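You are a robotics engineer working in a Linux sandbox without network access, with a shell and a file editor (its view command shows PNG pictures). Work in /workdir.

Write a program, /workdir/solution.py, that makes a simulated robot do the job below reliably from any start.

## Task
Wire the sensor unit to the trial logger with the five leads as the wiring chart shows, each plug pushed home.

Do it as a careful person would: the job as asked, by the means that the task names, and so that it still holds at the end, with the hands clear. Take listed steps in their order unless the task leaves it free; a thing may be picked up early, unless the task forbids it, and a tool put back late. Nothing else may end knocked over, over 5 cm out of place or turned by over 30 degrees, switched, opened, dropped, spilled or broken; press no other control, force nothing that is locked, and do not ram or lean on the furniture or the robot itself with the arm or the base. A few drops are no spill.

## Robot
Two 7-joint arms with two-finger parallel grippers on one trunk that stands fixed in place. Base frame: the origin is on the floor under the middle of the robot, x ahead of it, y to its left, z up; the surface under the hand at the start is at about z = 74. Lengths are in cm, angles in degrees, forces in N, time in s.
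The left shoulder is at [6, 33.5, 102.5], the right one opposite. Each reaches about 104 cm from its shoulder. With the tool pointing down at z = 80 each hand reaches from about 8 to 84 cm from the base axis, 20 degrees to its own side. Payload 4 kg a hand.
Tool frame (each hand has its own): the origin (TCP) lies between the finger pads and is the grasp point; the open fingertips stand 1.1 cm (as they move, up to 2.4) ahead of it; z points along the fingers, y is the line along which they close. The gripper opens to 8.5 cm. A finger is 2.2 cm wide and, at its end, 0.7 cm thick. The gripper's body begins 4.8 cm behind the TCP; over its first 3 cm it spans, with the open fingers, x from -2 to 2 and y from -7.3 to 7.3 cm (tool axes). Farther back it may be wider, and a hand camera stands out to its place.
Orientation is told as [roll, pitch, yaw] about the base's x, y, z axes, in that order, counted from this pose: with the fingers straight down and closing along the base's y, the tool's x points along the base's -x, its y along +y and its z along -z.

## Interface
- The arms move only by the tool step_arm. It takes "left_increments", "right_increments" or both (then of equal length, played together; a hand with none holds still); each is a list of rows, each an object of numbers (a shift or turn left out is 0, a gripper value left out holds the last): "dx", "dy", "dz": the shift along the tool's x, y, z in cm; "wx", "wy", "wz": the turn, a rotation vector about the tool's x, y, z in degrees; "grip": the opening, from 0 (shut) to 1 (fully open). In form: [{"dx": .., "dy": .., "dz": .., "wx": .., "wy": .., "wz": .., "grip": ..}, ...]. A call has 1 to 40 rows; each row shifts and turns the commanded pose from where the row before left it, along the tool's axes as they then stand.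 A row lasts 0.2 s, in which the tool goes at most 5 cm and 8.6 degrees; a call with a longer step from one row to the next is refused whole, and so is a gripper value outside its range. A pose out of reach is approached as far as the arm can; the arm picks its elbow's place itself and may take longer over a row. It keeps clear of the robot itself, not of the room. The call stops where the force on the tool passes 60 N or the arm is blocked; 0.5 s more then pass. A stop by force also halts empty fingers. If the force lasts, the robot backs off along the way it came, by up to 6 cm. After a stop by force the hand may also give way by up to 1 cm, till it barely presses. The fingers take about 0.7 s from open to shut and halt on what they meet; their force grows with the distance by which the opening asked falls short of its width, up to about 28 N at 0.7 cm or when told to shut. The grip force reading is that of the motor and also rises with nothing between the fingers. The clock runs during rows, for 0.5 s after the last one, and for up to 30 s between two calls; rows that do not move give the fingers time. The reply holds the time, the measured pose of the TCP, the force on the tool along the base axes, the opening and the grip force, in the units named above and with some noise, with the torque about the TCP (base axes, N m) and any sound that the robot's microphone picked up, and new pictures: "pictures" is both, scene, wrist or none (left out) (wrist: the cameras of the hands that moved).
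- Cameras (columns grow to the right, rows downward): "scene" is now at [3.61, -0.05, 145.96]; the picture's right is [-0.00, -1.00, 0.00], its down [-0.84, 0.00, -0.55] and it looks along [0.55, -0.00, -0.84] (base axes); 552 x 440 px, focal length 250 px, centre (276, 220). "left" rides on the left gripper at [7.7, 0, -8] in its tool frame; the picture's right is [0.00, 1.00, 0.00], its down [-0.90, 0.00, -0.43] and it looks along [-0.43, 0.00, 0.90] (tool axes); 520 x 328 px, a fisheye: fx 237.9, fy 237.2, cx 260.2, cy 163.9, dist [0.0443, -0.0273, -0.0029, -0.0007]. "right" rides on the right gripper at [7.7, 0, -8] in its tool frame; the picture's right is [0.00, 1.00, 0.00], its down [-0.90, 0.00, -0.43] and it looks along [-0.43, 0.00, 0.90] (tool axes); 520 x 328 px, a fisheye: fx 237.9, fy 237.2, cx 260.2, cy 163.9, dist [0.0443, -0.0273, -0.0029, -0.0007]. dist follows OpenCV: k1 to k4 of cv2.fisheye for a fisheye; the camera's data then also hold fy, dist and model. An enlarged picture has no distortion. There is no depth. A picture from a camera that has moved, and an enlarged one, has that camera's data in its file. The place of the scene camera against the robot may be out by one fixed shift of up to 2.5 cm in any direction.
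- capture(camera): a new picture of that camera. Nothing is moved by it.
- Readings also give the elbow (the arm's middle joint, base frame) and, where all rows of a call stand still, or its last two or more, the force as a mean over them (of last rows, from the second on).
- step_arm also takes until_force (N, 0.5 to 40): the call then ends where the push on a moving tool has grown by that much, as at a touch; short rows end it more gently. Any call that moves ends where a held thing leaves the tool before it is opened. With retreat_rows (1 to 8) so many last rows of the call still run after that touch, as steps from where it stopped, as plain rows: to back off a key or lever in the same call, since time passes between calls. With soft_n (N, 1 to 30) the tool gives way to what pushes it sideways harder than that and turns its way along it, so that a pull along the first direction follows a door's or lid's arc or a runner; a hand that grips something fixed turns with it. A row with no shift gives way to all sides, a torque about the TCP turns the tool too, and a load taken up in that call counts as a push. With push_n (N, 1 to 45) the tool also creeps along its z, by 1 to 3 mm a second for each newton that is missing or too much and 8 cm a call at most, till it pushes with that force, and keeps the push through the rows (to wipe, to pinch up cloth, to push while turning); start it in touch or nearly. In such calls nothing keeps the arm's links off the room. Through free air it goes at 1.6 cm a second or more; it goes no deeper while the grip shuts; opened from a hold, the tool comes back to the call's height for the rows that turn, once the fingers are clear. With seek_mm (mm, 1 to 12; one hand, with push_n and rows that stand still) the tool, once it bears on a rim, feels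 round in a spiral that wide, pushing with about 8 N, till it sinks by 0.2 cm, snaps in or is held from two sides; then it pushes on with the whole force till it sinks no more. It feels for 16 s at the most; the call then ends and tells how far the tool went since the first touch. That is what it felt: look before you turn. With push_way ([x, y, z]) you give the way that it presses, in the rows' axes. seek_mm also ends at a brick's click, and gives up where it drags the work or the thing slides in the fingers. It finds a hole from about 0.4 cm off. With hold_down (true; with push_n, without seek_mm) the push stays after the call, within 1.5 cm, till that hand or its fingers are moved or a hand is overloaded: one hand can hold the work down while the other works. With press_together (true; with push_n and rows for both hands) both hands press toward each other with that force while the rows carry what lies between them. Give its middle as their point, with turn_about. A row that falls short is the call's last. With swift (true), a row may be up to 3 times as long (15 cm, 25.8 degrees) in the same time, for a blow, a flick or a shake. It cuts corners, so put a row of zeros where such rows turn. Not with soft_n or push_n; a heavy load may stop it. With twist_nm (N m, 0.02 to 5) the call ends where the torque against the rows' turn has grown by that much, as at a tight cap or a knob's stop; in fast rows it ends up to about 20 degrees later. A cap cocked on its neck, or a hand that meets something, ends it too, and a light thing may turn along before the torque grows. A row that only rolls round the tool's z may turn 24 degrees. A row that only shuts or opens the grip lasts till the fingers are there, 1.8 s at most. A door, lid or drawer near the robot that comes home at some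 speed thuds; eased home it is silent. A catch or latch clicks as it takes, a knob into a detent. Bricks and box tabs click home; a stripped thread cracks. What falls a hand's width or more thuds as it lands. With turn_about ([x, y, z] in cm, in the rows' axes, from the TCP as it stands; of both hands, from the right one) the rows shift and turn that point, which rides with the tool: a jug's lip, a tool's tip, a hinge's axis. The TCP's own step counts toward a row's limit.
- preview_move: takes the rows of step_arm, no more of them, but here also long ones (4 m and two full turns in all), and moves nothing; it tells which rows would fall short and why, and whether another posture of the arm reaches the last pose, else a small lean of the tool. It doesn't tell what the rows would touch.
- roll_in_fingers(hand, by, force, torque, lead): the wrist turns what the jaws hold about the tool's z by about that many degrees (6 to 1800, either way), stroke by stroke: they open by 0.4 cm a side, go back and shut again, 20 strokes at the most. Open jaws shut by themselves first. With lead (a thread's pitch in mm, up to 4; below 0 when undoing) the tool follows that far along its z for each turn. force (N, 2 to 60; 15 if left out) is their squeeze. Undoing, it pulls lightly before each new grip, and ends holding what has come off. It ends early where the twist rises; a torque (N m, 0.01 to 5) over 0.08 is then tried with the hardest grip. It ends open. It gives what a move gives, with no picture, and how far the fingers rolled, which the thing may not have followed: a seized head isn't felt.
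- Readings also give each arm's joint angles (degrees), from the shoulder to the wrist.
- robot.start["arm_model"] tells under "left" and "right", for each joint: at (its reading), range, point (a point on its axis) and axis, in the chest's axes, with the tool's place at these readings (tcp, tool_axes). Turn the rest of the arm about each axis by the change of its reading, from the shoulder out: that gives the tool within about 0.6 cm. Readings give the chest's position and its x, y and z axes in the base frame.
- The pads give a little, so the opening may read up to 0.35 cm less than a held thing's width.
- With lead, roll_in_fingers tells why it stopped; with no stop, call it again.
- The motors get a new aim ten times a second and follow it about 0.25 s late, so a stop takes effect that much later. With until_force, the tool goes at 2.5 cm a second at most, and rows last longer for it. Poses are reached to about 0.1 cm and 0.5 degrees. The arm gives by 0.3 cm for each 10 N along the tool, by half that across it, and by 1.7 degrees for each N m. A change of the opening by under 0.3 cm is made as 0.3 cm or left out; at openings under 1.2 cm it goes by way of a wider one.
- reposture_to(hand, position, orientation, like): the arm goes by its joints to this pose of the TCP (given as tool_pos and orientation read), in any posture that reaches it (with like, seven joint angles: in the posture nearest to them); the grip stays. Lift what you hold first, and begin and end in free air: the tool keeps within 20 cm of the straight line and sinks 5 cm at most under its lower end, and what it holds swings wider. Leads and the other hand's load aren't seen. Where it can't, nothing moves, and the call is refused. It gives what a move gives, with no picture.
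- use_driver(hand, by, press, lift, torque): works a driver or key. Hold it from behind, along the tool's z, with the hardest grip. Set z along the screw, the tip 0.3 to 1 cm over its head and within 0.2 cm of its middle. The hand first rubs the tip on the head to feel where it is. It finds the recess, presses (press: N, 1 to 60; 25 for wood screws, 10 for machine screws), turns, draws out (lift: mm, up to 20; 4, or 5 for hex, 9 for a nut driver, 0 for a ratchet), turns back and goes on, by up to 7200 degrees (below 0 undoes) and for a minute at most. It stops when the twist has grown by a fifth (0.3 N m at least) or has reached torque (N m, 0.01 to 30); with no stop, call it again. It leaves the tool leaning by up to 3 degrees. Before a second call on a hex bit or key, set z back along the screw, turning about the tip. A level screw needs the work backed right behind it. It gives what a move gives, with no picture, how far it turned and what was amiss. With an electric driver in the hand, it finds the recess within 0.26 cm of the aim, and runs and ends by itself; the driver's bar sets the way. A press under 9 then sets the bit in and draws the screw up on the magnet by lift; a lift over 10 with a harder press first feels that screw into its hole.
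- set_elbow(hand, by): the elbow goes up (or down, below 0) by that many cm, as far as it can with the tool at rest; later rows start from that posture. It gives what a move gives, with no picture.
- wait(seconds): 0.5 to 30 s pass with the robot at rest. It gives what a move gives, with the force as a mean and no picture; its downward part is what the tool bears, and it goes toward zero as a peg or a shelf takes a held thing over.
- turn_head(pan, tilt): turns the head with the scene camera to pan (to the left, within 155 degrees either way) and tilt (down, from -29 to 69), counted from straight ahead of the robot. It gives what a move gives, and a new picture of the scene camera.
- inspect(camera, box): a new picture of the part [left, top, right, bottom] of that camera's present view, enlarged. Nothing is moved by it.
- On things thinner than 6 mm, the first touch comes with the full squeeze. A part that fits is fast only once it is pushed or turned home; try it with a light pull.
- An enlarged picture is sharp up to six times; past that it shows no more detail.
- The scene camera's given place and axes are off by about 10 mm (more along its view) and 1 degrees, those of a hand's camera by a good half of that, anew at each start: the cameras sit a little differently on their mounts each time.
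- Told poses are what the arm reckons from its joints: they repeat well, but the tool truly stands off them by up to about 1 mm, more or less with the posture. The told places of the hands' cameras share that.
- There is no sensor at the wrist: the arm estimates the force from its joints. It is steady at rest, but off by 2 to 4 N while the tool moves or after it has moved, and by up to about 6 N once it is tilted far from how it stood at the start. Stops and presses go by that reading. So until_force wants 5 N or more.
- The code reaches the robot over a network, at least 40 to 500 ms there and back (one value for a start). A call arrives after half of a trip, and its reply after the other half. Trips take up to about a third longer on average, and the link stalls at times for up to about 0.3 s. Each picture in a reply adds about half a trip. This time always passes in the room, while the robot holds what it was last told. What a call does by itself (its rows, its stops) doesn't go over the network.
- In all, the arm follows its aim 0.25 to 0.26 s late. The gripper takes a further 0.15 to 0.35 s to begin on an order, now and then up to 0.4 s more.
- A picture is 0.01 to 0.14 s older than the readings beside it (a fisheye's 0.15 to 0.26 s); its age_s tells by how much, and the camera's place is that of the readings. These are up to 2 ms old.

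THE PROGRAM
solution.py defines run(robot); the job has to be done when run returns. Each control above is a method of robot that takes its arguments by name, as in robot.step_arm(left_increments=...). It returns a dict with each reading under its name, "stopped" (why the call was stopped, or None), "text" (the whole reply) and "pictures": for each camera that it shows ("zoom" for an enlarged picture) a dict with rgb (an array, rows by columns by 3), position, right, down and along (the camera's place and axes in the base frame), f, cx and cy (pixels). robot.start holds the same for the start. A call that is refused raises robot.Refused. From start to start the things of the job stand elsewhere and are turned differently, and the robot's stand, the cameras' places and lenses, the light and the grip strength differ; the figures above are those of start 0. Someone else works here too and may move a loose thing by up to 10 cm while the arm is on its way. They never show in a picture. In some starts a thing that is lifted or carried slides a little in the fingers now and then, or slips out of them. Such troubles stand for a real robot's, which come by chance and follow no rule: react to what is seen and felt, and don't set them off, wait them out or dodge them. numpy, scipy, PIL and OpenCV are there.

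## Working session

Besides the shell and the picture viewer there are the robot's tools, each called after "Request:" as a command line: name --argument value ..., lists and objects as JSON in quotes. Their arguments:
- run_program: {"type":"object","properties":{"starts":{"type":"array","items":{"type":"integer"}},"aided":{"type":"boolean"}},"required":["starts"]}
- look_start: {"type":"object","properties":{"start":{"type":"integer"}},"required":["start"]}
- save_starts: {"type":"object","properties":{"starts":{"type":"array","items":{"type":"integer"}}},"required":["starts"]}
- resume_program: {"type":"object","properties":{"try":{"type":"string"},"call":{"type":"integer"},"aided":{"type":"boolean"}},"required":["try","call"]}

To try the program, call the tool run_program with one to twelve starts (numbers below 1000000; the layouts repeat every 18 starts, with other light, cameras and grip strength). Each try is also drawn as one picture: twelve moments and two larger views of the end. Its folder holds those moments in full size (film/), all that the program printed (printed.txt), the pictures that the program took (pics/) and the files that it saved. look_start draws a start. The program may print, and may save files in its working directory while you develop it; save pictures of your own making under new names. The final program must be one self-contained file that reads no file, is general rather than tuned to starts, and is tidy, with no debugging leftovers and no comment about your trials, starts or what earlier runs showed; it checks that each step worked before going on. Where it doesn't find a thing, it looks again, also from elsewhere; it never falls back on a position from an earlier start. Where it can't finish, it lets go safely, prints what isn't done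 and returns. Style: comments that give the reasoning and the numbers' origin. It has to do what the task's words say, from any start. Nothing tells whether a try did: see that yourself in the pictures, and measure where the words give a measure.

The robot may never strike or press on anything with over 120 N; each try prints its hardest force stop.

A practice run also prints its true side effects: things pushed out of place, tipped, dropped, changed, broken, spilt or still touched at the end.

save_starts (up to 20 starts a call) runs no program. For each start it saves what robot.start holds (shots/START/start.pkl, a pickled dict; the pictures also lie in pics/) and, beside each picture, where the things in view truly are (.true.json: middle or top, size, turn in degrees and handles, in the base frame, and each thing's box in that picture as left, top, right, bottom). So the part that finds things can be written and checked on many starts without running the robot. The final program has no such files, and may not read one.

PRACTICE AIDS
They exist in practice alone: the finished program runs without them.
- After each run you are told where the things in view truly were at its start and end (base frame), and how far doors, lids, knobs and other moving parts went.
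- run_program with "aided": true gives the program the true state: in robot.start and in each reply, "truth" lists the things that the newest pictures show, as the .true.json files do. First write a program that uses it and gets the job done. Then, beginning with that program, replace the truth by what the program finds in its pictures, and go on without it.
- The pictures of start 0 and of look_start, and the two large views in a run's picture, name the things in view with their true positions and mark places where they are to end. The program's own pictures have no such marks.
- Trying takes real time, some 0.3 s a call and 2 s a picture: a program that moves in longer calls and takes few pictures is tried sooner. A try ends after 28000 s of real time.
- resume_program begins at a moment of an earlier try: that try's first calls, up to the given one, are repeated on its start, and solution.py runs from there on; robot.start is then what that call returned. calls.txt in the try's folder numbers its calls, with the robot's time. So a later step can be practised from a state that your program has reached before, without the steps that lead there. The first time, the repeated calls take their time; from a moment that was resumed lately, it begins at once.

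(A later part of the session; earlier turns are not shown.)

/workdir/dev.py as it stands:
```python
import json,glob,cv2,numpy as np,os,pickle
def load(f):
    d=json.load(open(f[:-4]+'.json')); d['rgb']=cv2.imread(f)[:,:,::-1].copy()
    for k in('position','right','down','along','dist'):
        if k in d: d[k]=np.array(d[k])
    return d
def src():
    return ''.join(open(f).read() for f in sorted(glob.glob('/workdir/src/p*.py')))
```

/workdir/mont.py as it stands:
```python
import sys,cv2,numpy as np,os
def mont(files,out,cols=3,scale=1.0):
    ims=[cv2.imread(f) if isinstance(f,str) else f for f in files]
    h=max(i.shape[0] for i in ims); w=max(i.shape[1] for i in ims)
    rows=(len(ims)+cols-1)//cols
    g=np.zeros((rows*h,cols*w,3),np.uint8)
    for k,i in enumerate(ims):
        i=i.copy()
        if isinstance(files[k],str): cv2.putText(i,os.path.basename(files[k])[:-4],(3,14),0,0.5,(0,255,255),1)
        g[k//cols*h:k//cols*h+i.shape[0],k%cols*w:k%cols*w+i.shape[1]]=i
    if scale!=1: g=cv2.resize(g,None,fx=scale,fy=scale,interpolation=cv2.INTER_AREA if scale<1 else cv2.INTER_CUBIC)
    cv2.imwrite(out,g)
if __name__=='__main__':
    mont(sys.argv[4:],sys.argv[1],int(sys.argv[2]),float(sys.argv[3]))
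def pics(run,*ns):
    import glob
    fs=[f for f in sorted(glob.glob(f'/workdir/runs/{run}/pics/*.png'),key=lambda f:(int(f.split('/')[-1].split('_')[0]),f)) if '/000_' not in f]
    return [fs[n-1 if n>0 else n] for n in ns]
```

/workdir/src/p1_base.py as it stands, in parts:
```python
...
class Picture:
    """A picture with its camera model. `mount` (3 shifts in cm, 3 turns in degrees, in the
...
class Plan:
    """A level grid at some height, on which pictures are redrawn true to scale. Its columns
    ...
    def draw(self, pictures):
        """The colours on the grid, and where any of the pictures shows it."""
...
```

View /workdir/v/a.png

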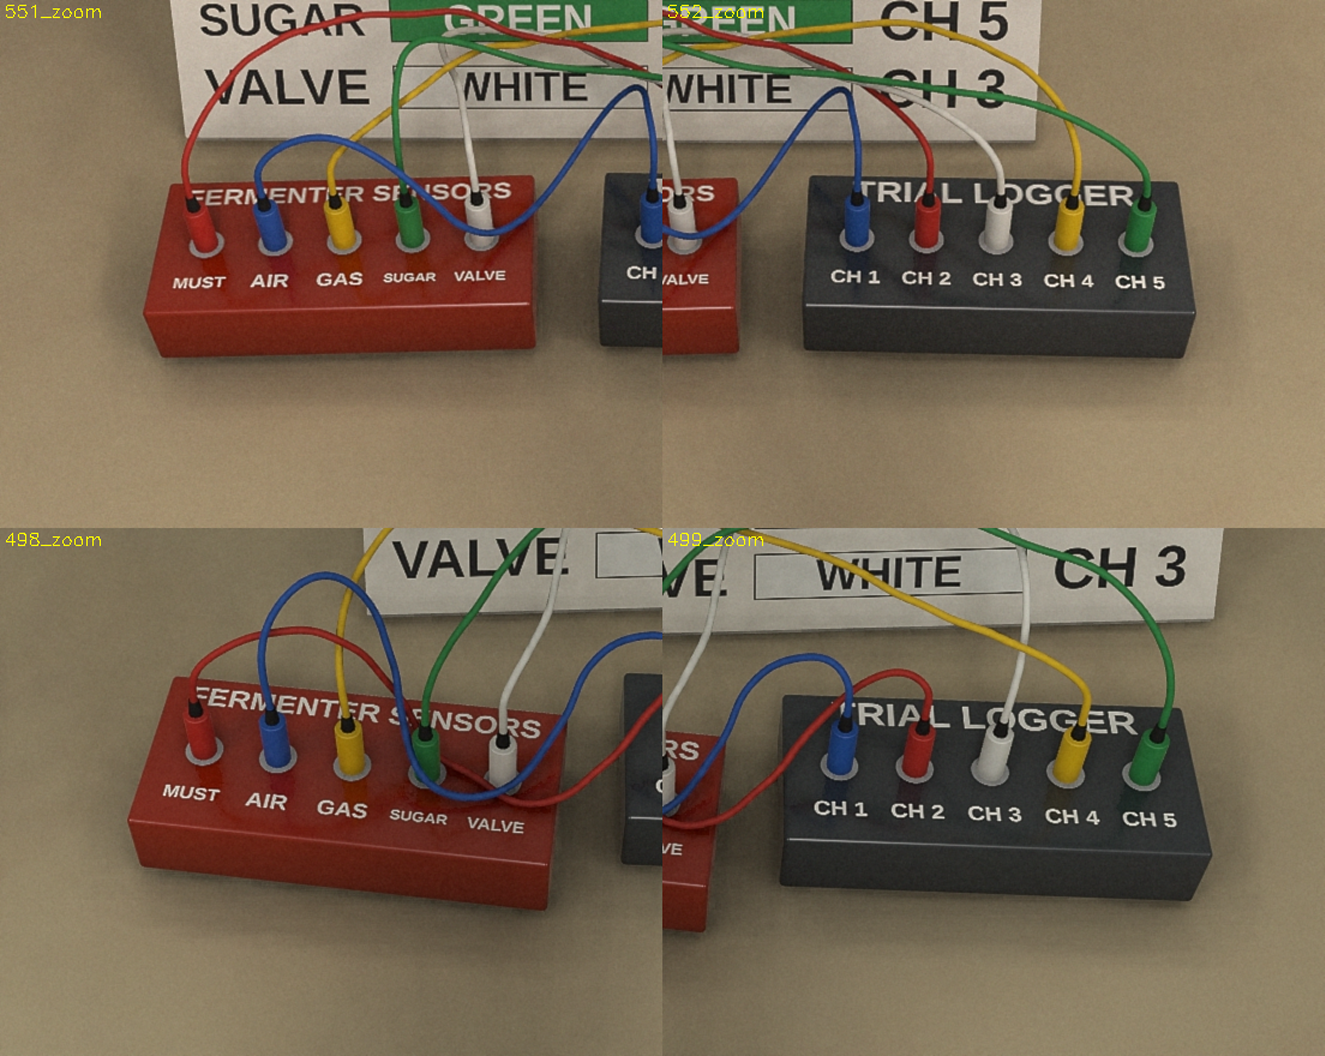

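Request:
run_program --starts '[108003,119705,131407,143109,154811,166513,178206,189908,201615,213300,225010,236701]'

```text
start 108003: the program ran to its end; ended at 920 s after 491 calls; force stops 0; side effects: none; picture: runs/041_start108003/film.png
truly, at the start (base frame, cm): red lead middle [28.9, -1.2, 74.3]; red plug middle [29.4, 23.7, 74.7], turned 179.0 degrees; red plug middle [28.5, -26.1, 74.7], turned -1.0 degrees; blue lead middle [49.7, 2.6, 74.3]; blue plug middle [49.1, 27.5, 74.7], turned -179.0 degrees; blue plug middle [50.4, -22.3, 74.7], turned 2.0 degrees; yellow lead middle [25.0, 13.7, 74.3]; yellow plug middle [24.1, 38.6, 74.7], turned -178.0 degrees; yellow plug middle [26.0, -11.1, 74.7], turned 3.0 degrees; green lead middle [44.1, 15.7, 74.3]; green plug middle [48.6, 40.2, 74.7], turned 169.0 degrees; green plug middle [39.6, -8.8, 74.7], turned -10.0 degrees; white lead middle [31.9, 14.6, 74.3]; white plug middle [30.0, 39.4, 74.7], turned -176.0 degrees; white plug middle [33.8, -10.2, 74.7], turned 5.0 degrees; trial logger middle [59.2, -2.5, 76.4], turned -86.0 degrees
truly, at the end (base frame, cm): red lead middle [61.6, 18.0, 88.8]; red plug middle [57.4, 31.2, 79.4], turned 70.0 degrees; red plug middle [59.0, 1.5, 79.4], turned -177.0 degrees; blue lead middle [58.4, 14.0, 83.4]; blue plug middle [57.5, 27.2, 79.4], turned -105.0 degrees; blue plug middle [58.7, 5.5, 79.4], turned -170.0 degrees; yellow lead middle [63.3, 7.6, 88.0]; yellow plug middle [57.6, 23.2, 79.4], turned 13.0 degrees; yellow plug middle [59.5, -6.5, 79.4], turned 156.0 degrees; green lead middle [63.7, 4.3, 87.9]; green plug middle [57.7, 19.2, 79.4], turned -1.0 degrees; green plug middle [59.8, -10.5, 79.4], turned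 144.0 degrees; white lead middle [61.3, 2.2, 82.5]; white plug middle [57.8, 15.2, 79.4], turned 9.0 degrees; white plug middle [59.2, -2.5, 79.4], turned 153.0 degrees; sensor unit middle [57.6, 23.2, 76.4], turned -88.0 degrees

start 119705: the program ran to its end; ended at 907 s after 489 calls; force stops 0; side effects: none; picture: runs/041_start119705/film.png
truly, at the start (base frame, cm): red lead middle [36.1, 11.9, 74.3]; red plug middle [34.8, 36.7, 74.7], turned 4.0 degrees; red plug middle [36.1, -13.0, 74.7], turned 5.0 degrees; blue lead middle [45.0, 14.1, 74.3]; blue plug middle [44.5, 39.0, 74.7], turned -179.0 degrees; blue plug middle [45.5, -10.8, 74.7], turned 2.0 degrees; yellow lead middle [26.6, 3.1, 74.3]; yellow plug middle [27.1, 28.0, 74.7], turned 178.0 degrees; yellow plug middle [26.1, -21.8, 74.7], turned -1.0 degrees; green lead middle [48.3, 5.0, 74.3]; green plug middle [47.5, 29.9, 74.7], turned -179.0 degrees; green plug middle [49.1, -19.9, 74.7], turned 2.0 degrees; white lead middle [34.0, 0.7, 74.3]; white plug middle [34.2, 25.5, 74.7], turned 179.0 degrees; white plug middle [33.9, -24.2, 74.7], turned 0.0 degrees; trial logger middle [56.4, -2.8, 76.4], turned -88.0 degrees
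truly, at the end (base frame, cm): red lead middle [60.6, 17.1, 88.7]; red plug middle [56.7, 31.1, 79.4], turned 15.0 degrees; red plug middle [56.2, 1.2, 79.4], turned 179.0 degrees; blue lead middle [56.9, 13.0, 83.0]; blue plug middle [56.4, 27.1, 79.4], turned -1.0 degrees; blue plug middle [56.1, 5.2, 79.4], turned 125.0 degrees; yellow lead middle [60.8, 9.8, 88.1]; yellow plug middle [56.0, 23.2, 79.4], turned 26.0 degrees; yellow plug middle [56.5, -6.8, 79.4], turned -169.0 degrees; green lead middle [60.1, 3.8, 89.2]; green plug middle [55.6, 19.2, 79.4], turned -5.0 degrees; green plug middle [56.6, -10.8, 79.4], turned 138.0 degrees; white lead middle [62.6, 8.1, 88.4]; white plug middle [55.3, 15.2, 79.4], turned -31.0 degrees; white plug middle [56.4, -2.8, 79.4], turned -176.0 degrees; sensor unit middle [56.0, 23.1, 76.4], turned -95.0 degrees

start 131407: the program ran to its end; ended at 1182 s after 640 calls; force stops 0; side effects: none; picture: runs/041_start131407/film.png
truly, at the start (base frame, cm): red lead middle [36.2, 3.3, 74.3]; red plug middle [35.2, 28.2, 74.7], turned -178.0 degrees; red plug middle [37.2, -21.6, 74.7], turned 3.0 degrees; blue lead middle [48.5, 14.7, 74.3]; blue plug middle [48.5, 39.6, 74.8], turned 15.0 degrees; blue plug middle [48.1, -10.2, 74.7], turned 179.0 degrees; yellow lead middle [25.7, 12.3, 74.3]; yellow plug middle [24.8, 37.1, 74.7], turned -178.0 degrees; yellow plug middle [26.7, -12.6, 74.7], turned 3.0 degrees; green lead middle [45.7, 1.6, 74.3]; green plug middle [41.9, 26.2, 74.7], turned -172.0 degrees; green plug middle [49.6, -23.0, 74.7], turned 9.0 degrees; white lead middle [31.6, 4.1, 74.3]; white plug middle [30.3, 28.9, 74.7], turned -177.0 degrees; white plug middle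 [33.0, -20.8, 74.7], turned 4.0 degrees; trial logger middle [57.7, -2.9, 76.4], turned -85.0 degrees
truly, at the end (base frame, cm): red lead middle [60.4, 19.2, 88.6]; red plug middle [53.5, 30.1, 79.4], turned 56.0 degrees; red plug middle [57.5, 4.1, 79.4], turned -177.0 degrees; blue lead middle [52.0, 20.3, 81.2]; blue plug middle [57.2, 8.0, 79.4], turned -17.0 degrees; blue plug middle [54.0, 26.2, 79.4], turned -154.0 degrees; yellow lead middle [62.7, 9.5, 87.1]; yellow plug middle [54.5, 22.2, 79.4], turned 21.0 degrees; yellow plug middle [58.1, -3.9, 79.4], turned 176.0 degrees; green lead middle [61.9, 5.0, 89.1]; green plug middle [55.0, 18.2, 79.4], turned 11.0 degrees; green plug middle [58.5, -7.9, 79.4], turned 131.0 degrees; white lead middle [63.3, 11.1, 87.6]; white plug middle [55.5, 14.3, 79.4], turned 54.0 degrees; white plug middle [57.8, 0.1, 79.4], turned 178.0 degrees; sensor unit middle [54.5, 22.2, 76.4], turned -83.0 degrees
Setback: the blue plug does not come out.
Setback: the blue plug does not come out.

start 143109: the program ran to its end; ended at 732 s after 441 calls; force stops 0; side effects: none; picture: runs/041_start143109/film.png
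truly, at the start (base frame, cm): red lead middle [45.7, -0.6, 74.3]; red plug middle [38.9, 22.9, 74.7], turned 22.0 degrees; red plug middle [46.2, -25.3, 74.7], turned 176.0 degrees; blue lead middle [50.6, 10.9, 74.3]; blue plug middle [51.9, 35.7, 74.7], turned 177.0 degrees; blue plug middle [49.4, -14.0, 74.7], turned -2.0 degrees; yellow lead middle [32.4, 19.6, 74.4]; yellow plug middle [40.2, 42.8, 74.7], turned -16.0 degrees; yellow plug middle [31.2, -3.9, 74.7], turned -166.0 degrees; green lead middle [44.0, 11.4, 74.4]; green plug middle [45.0, 36.1, 74.7], turned 2.0 degrees; green plug middle [43.3, -13.2, 74.7], turned 179.0 degrees; white lead middle [35.1, 14.5, 74.3]; white plug middle [34.7, 39.2, 74.7], turned -10.0 degrees; white plug middle [35.7, -10.4, 74.7], turned 180.0 degrees; sensor unit middle [60.6, 21.3, 76.4], turned -91.0 degrees
truly, at the end (base frame, cm): red lead middle [61.6, 14.9, 84.7]; red plug middle [60.8, 29.3, 79.4], turned -7.0 degrees; red plug middle [60.3, -0.4, 79.4], turned 162.0 degrees; blue lead middle [62.3, 17.1, 87.1]; blue plug middle [60.7, 25.3, 79.4], turned 43.0 degrees; blue plug middle [60.9, 3.6, 79.4], turned 173.0 degrees; yellow lead middle [64.3, 5.3, 88.4]; yellow plug middle [60.6, 21.3, 79.4], turned 29.0 degrees; yellow plug middle [58.9, -8.2, 79.4], turned 105.0 degrees; green lead middle [63.6, 2.1, 89.1]; green plug middle [60.5, 17.3, 79.4], turned 9.0 degrees; green plug middle [58.2, -12.2, 79.4], turned 150.0 degrees; white lead middle [67.0, 2.7, 87.5]; white plug middle [60.4, 13.3, 79.4], turned 1.0 degrees; white plug middle [59.6, -4.3, 79.4], turned 147.0 degrees

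start 154811: the program ran to its end; ended at 729 s after 444 calls; force stops 0; side effects: none; picture: runs/041_start154811/film.png
truly, at the start (base frame, cm): red lead middle [42.1, -5.2, 74.3]; red plug middle [36.1, 18.6, 74.7], turned -167.0 degrees; red plug middle [41.4, -29.7, 74.7], turned -14.0 degrees; blue lead middle [47.0, 9.8, 74.3]; blue plug middle [46.5, 34.7, 74.7], turned -179.0 degrees; blue plug middle [47.6, -15.1, 74.7], turned 2.0 degrees; yellow lead middle [30.8, 8.3, 74.3]; yellow plug middle [35.6, 32.2, 74.7], turned 177.0 degrees; yellow plug middle [25.2, -15.5, 74.7], turned -4.0 degrees; green lead middle [41.1, 3.4, 74.4]; green plug middle [39.8, 26.7, 74.7], turned 26.0 degrees; green plug middle [38.1, -20.6, 74.7], turned -176.0 degrees; white lead middle [29.7, 6.7, 74.4]; white plug middle [30.7, 31.0, 74.7], turned 158.0 degrees; white plug middle [29.4, -18.0, 74.7], turned -13.0 degrees; trial logger middle [56.4, -6.9, 76.4], turned -85.0 degrees
truly, at the end (base frame, cm): red lead middle [56.4, 11.0, 84.5]; red plug middle [56.5, 25.6, 79.4], turned -43.0 degrees; red plug middle [56.1, -2.9, 79.4], turned -176.0 degrees; blue lead middle [57.4, 12.4, 85.9]; blue plug middle [56.1, 21.6, 79.4], turned 24.0 degrees; blue plug middle [55.8, 1.1, 79.4], turned -174.0 degrees; yellow lead middle [61.7, 2.5, 87.4]; yellow plug middle [55.6, 17.6, 79.4], turned 20.0 degrees; yellow plug middle [56.8, -10.8, 79.4], turned 124.0 degrees; green lead middle [60.6, -1.0, 89.2]; green plug middle [55.1, 13.7, 79.4], turned 2.0 degrees; green plug middle [57.1, -14.8, 79.4], turned 145.0 degrees; white lead middle [63.0, 1.3, 86.1]; white plug middle [54.6, 9.7, 79.4], turned -17.0 degrees; white plug middle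 [56.5, -6.9, 79.4], turned -136.0 degrees

start 166513: the program ran to its end; ended at 821 s after 464 calls; force stops 0; side effects: none; picture: runs/041_start166513/film.png
truly, at the start (base frame, cm): red lead middle [47.1, 0.1, 74.3]; red plug middle [45.1, 24.9, 74.7], turned -176.0 degrees; red plug middle [49.2, -24.7, 74.7], turned 5.0 degrees; blue lead middle [56.2, 9.2, 74.3]; blue plug middle [55.7, 34.2, 74.7], turned 1.0 degrees; blue plug middle [55.8, -15.7, 74.7], turned 178.0 degrees; yellow lead middle [35.0, 16.6, 74.3]; yellow plug middle [34.6, 41.5, 74.7], turned -180.0 degrees; yellow plug middle [35.5, -8.3, 74.7], turned 1.0 degrees; green lead middle [54.6, 0.2, 74.3]; green plug middle [49.9, 24.7, 74.7], turned -169.0 degrees; green plug middle [59.6, -24.2, 74.7], turned 12.0 degrees; white lead middle [40.4, 16.7, 74.3]; white plug middle [40.5, 41.6, 74.7], turned 179.0 degrees; white plug middle [40.3, -8.2, 74.7], turned 0.0 degrees; sensor unit middle [65.8, 22.6, 76.4], turned -84.0 degrees
truly, at the end (base frame, cm): red lead middle [66.5, 17.1, 84.0]; red plug middle [65.0, 30.6, 79.4], turned 35.0 degrees; red plug middle [65.0, 1.5, 79.4], turned -176.0 degrees; blue lead middle [67.5, 14.5, 83.8]; blue plug middle [65.4, 26.6, 79.4], turned -62.0 degrees; blue plug middle [65.0, 5.5, 79.4], turned 171.0 degrees; yellow lead middle [71.2, 7.6, 86.6]; yellow plug middle [65.9, 22.6, 79.4], turned -3.0 degrees; yellow plug middle [65.0, -6.5, 79.4], turned 177.0 degrees; green lead middle [70.7, 2.9, 87.4]; green plug middle [66.3, 18.7, 79.4], turned 8.0 degrees; green plug middle [65.0, -10.5, 79.4], turned 132.0 degrees; white lead middle [73.5, 4.8, 86.0]; white plug middle [66.7, 14.7, 79.4], turned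 6.0 degrees; white plug middle [65.0, -2.5, 79.4], turned 161.0 degrees

start 178206: the program ran to its end; ended at 932 s after 542 calls; force stops 0; side effects: none; picture: runs/041_start178206/film.png
truly, at the start (base frame, cm): red lead middle [44.9, -5.0, 74.3]; red plug middle [45.5, 19.7, 74.7], turned 0.0 degrees; red plug middle [43.1, -29.7, 74.7], turned 178.0 degrees; blue lead middle [56.0, -2.2, 74.3]; blue plug middle [55.2, 22.7, 74.7], turned -179.0 degrees; blue plug middle [56.9, -27.1, 74.7], turned 2.0 degrees; yellow lead middle [36.8, 6.0, 74.3]; yellow plug middle [37.2, 30.9, 74.7], turned 179.0 degrees; yellow plug middle [36.5, -18.9, 74.7], turned 0.0 degrees; green lead middle [61.6, 15.5, 74.3]; green plug middle [65.0, 40.2, 74.7], turned 169.0 degrees; green plug middle [58.1, -9.2, 74.7], turned -6.0 degrees; white lead middle [45.3, 6.2, 74.3]; white plug middle [41.3, 30.8, 74.7], turned -173.0 degrees; white plug middle [48.3, -18.5, 74.7], turned 1.0 degrees; sensor unit middle [65.1, 18.2, 76.5], turned -90.0 degrees
truly, at the end (base frame, cm): red lead middle [66.4, 11.9, 83.9]; red plug middle [65.1, 26.2, 79.4], turned -18.0 degrees; red plug middle [67.1, -2.9, 79.4], turned -171.0 degrees; blue lead middle [67.6, 9.2, 83.3]; blue plug middle [65.1, 22.2, 79.4], turned -84.0 degrees; blue plug middle [67.0, 1.1, 79.4], turned 178.0 degrees; yellow lead middle [71.4, 3.6, 88.2]; yellow plug middle [65.1, 18.2, 79.4], turned -8.0 degrees; yellow plug middle [67.3, -10.9, 79.4], turned 174.0 degrees; green lead middle [69.8, 0.1, 89.8]; green plug middle [65.1, 14.2, 79.4], turned 25.0 degrees; green plug middle [67.4, -14.9, 79.4], turned 174.0 degrees; white lead middle [73.2, 1.7, 88.4]; white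 plug middle [65.1, 10.2, 79.4], turned -7.0 degrees; white plug middle [67.2, -6.9, 79.4], turned 174.0 degrees

start 189908: the program ran to its end; ended at 825 s after 503 calls; force stops 0; side effects: none; picture: runs/041_start189908/film.png
truly, at the start (base frame, cm): red lead middle [46.1, -6.6, 74.3]; red plug middle [42.3, 18.0, 74.7], turned 1.0 degrees; red plug middle [49.2, -31.4, 74.7], turned -173.0 degrees; blue lead middle [58.1, -1.5, 74.2]; blue plug middle [54.6, 23.2, 74.7], turned -172.0 degrees; blue plug middle [61.8, -26.1, 75.0], turned 53.0 degrees; yellow lead middle [31.9, 2.7, 74.3]; yellow plug middle [31.2, 27.6, 74.7], turned -179.0 degrees; yellow plug middle [32.6, -22.2, 74.7], turned 2.0 degrees; green lead middle [50.3, 14.2, 74.3]; green plug middle [48.3, 39.0, 74.7], turned -176.0 degrees; green plug middle [52.4, -10.7, 74.7], turned 5.0 degrees; white lead middle [43.5, 13.9, 74.3]; white plug middle [43.5, 38.8, 74.7], turned 180.0 degrees; white plug middle [43.5, -11.0, 74.7], turned 0.0 degrees; trial logger middle [62.7, -9.5, 76.5], turned -92.0 degrees
truly, at the end (base frame, cm): red lead middle [67.9, 9.4, 87.6]; red plug middle [62.6, 24.4, 79.4], turned 17.0 degrees; red plug middle [62.9, -5.5, 79.4], turned 168.0 degrees; blue lead middle [64.6, 7.3, 83.4]; blue plug middle [62.7, 20.4, 79.4], turned -121.0 degrees; blue plug middle [63.0, -1.5, 79.4], turned 176.0 degrees; yellow lead middle [67.8, 0.5, 87.3]; yellow plug middle [62.8, 16.4, 79.4], turned -7.0 degrees; yellow plug middle [62.6, -13.5, 79.4], turned 133.0 degrees; green lead middle [65.9, -0.4, 87.6]; green plug middle [62.8, 12.4, 79.4], turned 3.0 degrees; green plug middle [62.4, -17.5, 79.4], turned -105.0 degrees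; white lead middle [69.1, 2.7, 86.1]; white plug middle [62.9, 8.4, 79.4], turned -1.0 degrees; white plug middle [62.7, -9.5, 79.4], turned -102.0 degrees

start 201615: the program ran to its end; ended at 959 s after 548 calls; force stops 0; side effects: none; picture: runs/041_start201615/film.png
truly, at the start (base frame, cm): red lead middle [43.4, -16.3, 74.3]; red plug middle [42.8, 8.5, 74.7], turned -179.0 degrees; red plug middle [44.0, -41.2, 74.7], turned 2.0 degrees; blue lead middle [59.0, -14.7, 74.3]; blue plug middle [53.8, 9.7, 74.7], turned 13.0 degrees; blue plug middle [63.9, -39.1, 74.7], turned -170.0 degrees; yellow lead middle [29.9, -5.7, 74.3]; yellow plug middle [30.3, 19.2, 74.7], turned 179.0 degrees; yellow plug middle [29.5, -30.6, 74.7], turned 1.0 degrees; green lead middle [39.5, -14.8, 74.3]; green plug middle [40.7, 10.1, 74.7], turned 174.0 degrees; green plug middle [39.4, -39.7, 74.7], turned 0.0 degrees; white lead middle [37.0, 0.4, 74.3]; white plug middle [37.3, 25.2, 74.7], turned 177.0 degrees; white plug middle [30.3, -23.1, 74.8], turned 20.0 degrees; trial logger middle [59.3, -18.4, 76.5], turned -87.0 degrees
truly, at the end (base frame, cm): red lead middle [64.6, -0.2, 89.6]; red plug middle [62.7, 14.9, 79.4], turned -59.0 degrees; red plug middle [59.2, -14.4, 79.4], turned -173.0 degrees; blue lead middle [60.0, -3.7, 82.6]; blue plug middle [62.7, 10.9, 79.4], turned 156.0 degrees; blue plug middle [59.0, -10.4, 79.4], turned 174.0 degrees; yellow lead middle [66.1, -8.9, 88.3]; yellow plug middle [62.8, 6.9, 79.4], turned -5.0 degrees; yellow plug middle [59.6, -22.4, 79.4], turned 157.0 degrees; green lead middle [65.0, -10.8, 89.5]; green plug middle [62.9, 2.9, 79.4], turned 32.0 degrees; green plug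 middle [59.8, -26.4, 79.4], turned 178.0 degrees; white lead middle [67.8, -13.1, 86.5]; white plug middle [63.0, -1.1, 79.4], turned 0.0 degrees; white plug middle [59.4, -18.4, 79.4], turned 138.0 degrees

start 213300: the program ran to its end; ended at 800 s after 475 calls; force stops 0; side effects: none; picture: runs/041_start213300/film.png
truly, at the start (base frame, cm): red lead middle [47.8, -4.7, 74.3]; red plug middle [54.2, 19.1, 74.7], turned 151.0 degrees; red plug middle [45.8, -29.5, 74.7], turned -3.0 degrees; blue lead middle [55.8, -4.4, 74.3]; blue plug middle [60.9, 19.9, 74.7], turned 169.0 degrees; blue plug middle [51.1, -28.8, 74.7], turned -11.0 degrees; yellow lead middle [46.7, 15.3, 74.3]; yellow plug middle [51.2, 39.6, 74.7], turned 169.0 degrees; yellow plug middle [42.9, -9.2, 74.7], turned -8.0 degrees; green lead middle [56.7, 8.0, 74.4]; green plug middle [55.6, 32.9, 74.7], turned -177.0 degrees; green plug middle [59.3, -16.7, 74.7], turned 8.0 degrees; white lead middle [48.0, 6.0, 74.5]; white plug middle [46.9, 30.4, 74.7], turned -175.0 degrees; white plug middle [44.1, -18.3, 74.7], turned -10.0 degrees; sensor unit middle [71.6, 17.1, 76.4], turned -92.0 degrees
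truly, at the end (base frame, cm): red lead middle [75.8, 11.2, 89.2]; red plug middle [71.9, 25.1, 79.4], turned 38.0 degrees; red plug middle [71.8, -4.0, 79.4], turned 161.0 degrees; blue lead middle [74.5, 7.4, 83.2]; blue plug middle [71.8, 21.1, 79.4], turned 5.0 degrees; blue plug middle [72.8, -0.1, 79.4], turned 108.0 degrees; yellow lead middle [76.0, 1.2, 87.7]; yellow plug middle [71.6, 17.1, 79.4], turned 5.0 degrees; yellow plug middle [69.9, -11.7, 79.4], turned 123.0 degrees; green lead middle [73.7, -0.1, 89.5]; green plug middle [71.5, 13.1, 79.4], turned 41.0 degrees; green plug middle [68.9, -15.6, 79.4], turned 173.0 degrees; white lead middle [78.4, -0.9, 87.3]; white plug middle [71.4, 9.1, 79.4], turned 8.0 degrees; white plug middle [70.8, -7.9, 79.4], turned 143.0 degrees
Setback: the fingers came down on something.

start 225010: the program ran to its end; ended at 721 s after 418 calls; force stops 0; side effects: none; picture: runs/041_start225010/film.png
truly, at the start (base frame, cm): red lead middle [53.6, -12.0, 74.4]; red plug middle [46.9, 11.8, 74.7], turned 12.0 degrees; red plug middle [57.1, -36.6, 74.7], turned -175.0 degrees; blue lead middle [51.1, -10.1, 74.3]; blue plug middle [57.2, 13.7, 74.7], turned 169.0 degrees; blue plug middle [47.9, -33.8, 74.7], turned 8.0 degrees; yellow lead middle [36.0, -10.7, 74.3]; yellow plug middle [34.4, 14.1, 74.7], turned -177.0 degrees; yellow plug middle [37.6, -35.6, 74.7], turned 4.0 degrees; green lead middle [50.0, 2.2, 74.5]; green plug middle [54.3, 26.3, 74.7], turned -5.0 degrees; green plug middle [51.4, -21.3, 74.7], turned -148.0 degrees; white lead middle [44.1, 5.8, 74.3]; white plug middle [44.1, 30.7, 74.7], turned 180.0 degrees; white plug middle [44.3, -19.1, 74.7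], turned 1.0 degrees; trial logger middle [68.2, -13.0, 76.4], turned -94.0 degrees
truly, at the end (base frame, cm): red lead middle [74.8, 5.0, 88.4]; red plug middle [71.4, 20.1, 79.4], turned -45.0 degrees; red plug middle [68.4, -9.0, 79.4], turned 166.0 degrees; blue lead middle [68.1, 5.3, 83.5]; blue plug middle [70.3, 16.3, 79.4], turned -112.0 degrees; blue plug middle [68.7, -5.0, 79.4], turned 171.0 degrees; yellow lead middle [73.7, -2.0, 88.0]; yellow plug middle [69.2, 12.4, 79.4], turned 23.0 degrees; yellow plug middle [67.9, -17.0, 79.4], turned -176.0 degrees; green lead middle [72.5, -6.8, 88.5]; green plug middle [68.1, 8.6, 79.4], turned -3.0 degrees; green plug middle [67.7, -21.0, 79.4], turned 143.0 degrees; white lead middle [74.7, -3.1, 87.1]; white plug middle [67.0, 4.8, 79.4], turned -25.0 degrees; white plug middle [68.2, -13.0, 79.4], turned 171.0 degrees

start 236701: the program ran to its end; ended at 779 s after 452 calls; force stops 0; side effects: none; picture: runs/041_start236701/film.png
truly, at the start (base frame, cm): red lead middle [36.3, -16.6, 74.3]; red plug middle [36.3, 8.3, 74.7], turned 179.0 degrees; red plug middle [36.3, -41.5, 74.7], turned 0.0 degrees; blue lead middle [46.5, -7.6, 74.3]; blue plug middle [45.8, 16.2, 74.7], turned 17.0 degrees; blue plug middle [47.3, -31.1, 74.7], turned -157.0 degrees; yellow lead middle [26.7, -13.4, 74.3]; yellow plug middle [28.0, 11.4, 74.7], turned 177.0 degrees; yellow plug middle [25.5, -38.3, 74.7], turned -2.0 degrees; green lead middle [45.2, 1.2, 74.4]; green plug middle [42.0, 25.9, 74.7], turned -173.0 degrees; green plug middle [48.5, -23.4, 74.7], turned 8.0 degrees; white lead middle [33.3, -5.8, 74.3]; white plug middle [32.7, 18.9, 74.7], turned 3.0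 degrees; white plug middle [27.4, -29.5, 74.8], turned 136.0 degrees; trial logger middle [57.2, -17.2, 76.4], turned -92.0 degrees
truly, at the end (base frame, cm): red lead middle [62.7, 1.5, 87.6]; red plug middle [57.0, 16.2, 79.4], turned -53.0 degrees; red plug middle [57.4, -13.2, 79.4], turned 173.0 degrees; blue lead middle [57.4, 2.4, 83.7]; blue plug middle [56.5, 12.2, 79.4], turned 30.0 degrees; blue plug middle [57.5, -9.2, 79.4], turned 173.0 degrees; yellow lead middle [61.0, -4.6, 87.5]; yellow plug middle [57.0, -21.2, 79.4], turned -172.0 degrees; green lead middle [60.2, -10.3, 89.4]; green plug middle [55.5, 4.3, 79.4], turned -2.0 degrees; green plug middle [56.9, -25.2, 79.4], turned 170.0 degrees; white lead middle [63.3, -9.5, 87.6]; white plug middle [55.0, 0.3, 79.4], turned 4.0 degrees; white plug middle [57.2, -17.2, 79.4], turned 134.0 degrees
```

View /workdir/runs/041_start131407/film.png

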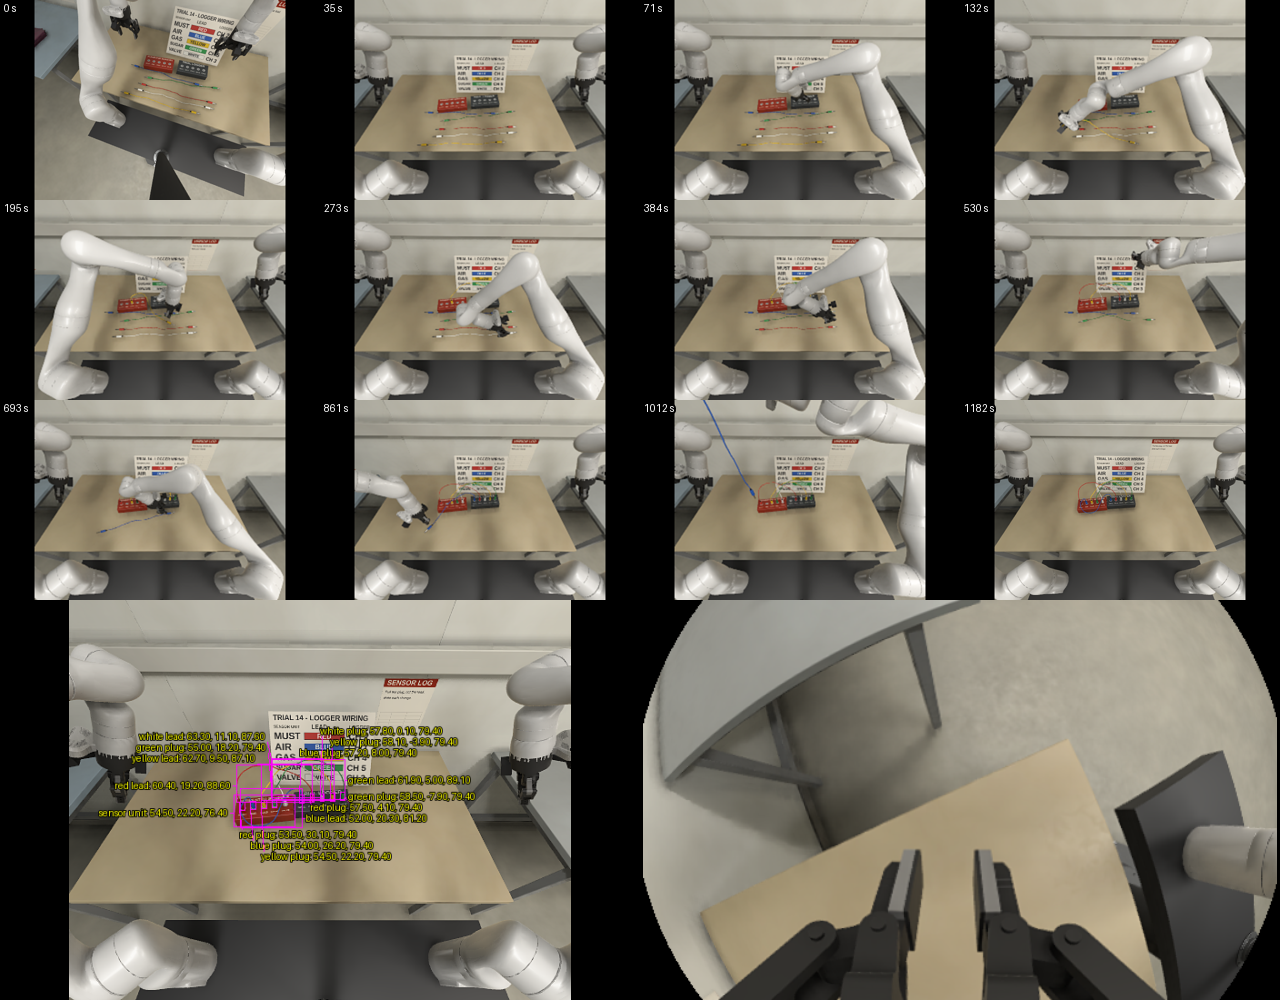

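```bash
cd /workdir && ls runs/041_start131407/pics | grep png | sort -n | awk 'NR>3{printf "%d:%s ", NR-3, $1}' | sed 's/.png//g'; echo; python3 -c "
import json
d=json.load(open([f for f in __import__('glob').glob('shots/7/**/*scene*.true.json',recursive=True)][0]))
for t in (d if isinstance(d,list) else d['things']): 
    if 'plug' not in t['name'] and 'lead' not in t['name']: print(t)
"
```

```text
1:013_scene 2:014_zoom 3:015_zoom 4:021_left 5:025_left 6:029_left 7:034_left 8:041_right 9:045_right 10:049_right 11:053_right 12:056_zoom 13:057_zoom 14:058_zoom 15:059_zoom 16:060_zoom 17:061_zoom 18:062_zoom 19:070_right 20:078_zoom 21:084_right 22:088_zoom 23:098_zoom 24:104_zoom 25:105_zoom 26:106_zoom 27:112_left 28:125_zoom 29:126_zoom 30:127_zoom 31:134_left 32:142_zoom 33:147_left 34:151_zoom 35:161_zoom 36:167_zoom 37:168_zoom 38:169_zoom 39:173_right 40:181_zoom 41:187_right 42:190_zoom 43:198_zoom 44:203_zoom 45:204_zoom 46:205_zoom 47:212_right 48:219_zoom 49:225_right 50:228_zoom 51:237_zoom 52:242_zoom 53:243_zoom 54:244_zoom 55:249_right 56:256_zoom 57:261_right 58:265_zoom 59:273_zoom 60:277_zoom 61:278_zoom 62:280_zoom 63:286_right 64:294_zoom 65:299_right 66:302_zoom 67:312_zoom 68:317_zoom 69:318_zoom 70:319_zoom 71:324_right 72:334_zoom 73:335_zoom 74:336_zoom 75:343_right 76:350_zoom 77:355_right 78:359_zoom 79:368_zoom 80:373_zoom 81:374_zoom 82:375_zoom 83:382_left 84:389_zoom 85:394_left 86:397_zoom 87:407_zoom 88:412_zoom 89:413_zoom 90:414_zoom 91:419_left 92:429_zoom 93:430_zoom 94:431_zoom 95:436_right 96:443_zoom 97:449_right 98:452_zoom 99:460_zoom 100:465_zoom 101:466_zoom 102:467_zoom 103:471_left 104:481_zoom 105:482_zoom 106:483_zoom 107:488_left 108:498_zoom 109:499_zoom 110:500_zoom 111:504_left 112:515_zoom 113:516_zoom 114:517_zoom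 115:521_left 116:531_zoom 117:532_zoom 118:533_zoom 119:537_left 120:548_zoom 121:549_zoom 122:550_zoom 123:555_right 124:558_zoom 125:568_zoom 126:569_zoom 127:570_zoom 128:575_right 129:578_zoom 130:588_zoom 131:589_zoom 132:590_zoom 133:595_right 134:598_zoom 135:619_zoom 136:620_zoom 137:621_zoom 138:627_right 139:634_zoom 140:640_right 141:643_zoom 142:652_zoom 143:656_zoom 144:657_zoom 145:658_zoom 146:665_left 147:672_zoom 148:677_left 149:680_zoom 150:688_zoom 151:693_zoom 152:694_zoom 153:695_zoom 154:696_zoom 155:697_zoom 
{'name': 'sensor unit', 'centre': [54.6, 22.1, 76.4], 'size': [22.0, 10.0, 4.8], 'yaw': -83.0, 'tilt': 0, 'foot_top_z': [74.0, 78.9], 'box': [208, 173, 268, 200]}
```

```bash
cd /workdir && python3 - <<'EOF'
import glob,cv2,numpy as np
from replay import *
fs=[f for f in sorted(glob.glob('/workdir/runs/041_start131407/pics/*.png'),key=lambda f:(int(f.split('/')[-1].split('_')[0]),f)) if '/000_' not in f]
ims=[]
for n in (88,92,100,104,108,112,116,120,125,130,135,143):
    ps=[Picture(load(fs[n-1+k]),np.zeros(6)) for k in range(3)]
    rgb,_=Plan([47,14,74.7],-90,(44,20),0.13).draw(ps)
    im=np.ascontiguousarray(rgb[...,::-1].astype(np.uint8)); cv2.putText(im,f'{n} '+fs[n-1][-12:-9],(5,20),0,0.7,(0,255,255),2); ims.append(im)
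cv2.imwrite('v/a.png',np.vstack([np.hstack(ims[k:k+2]) for k in range(0,12,2)]))
EOF
```

```text
(no output)
```

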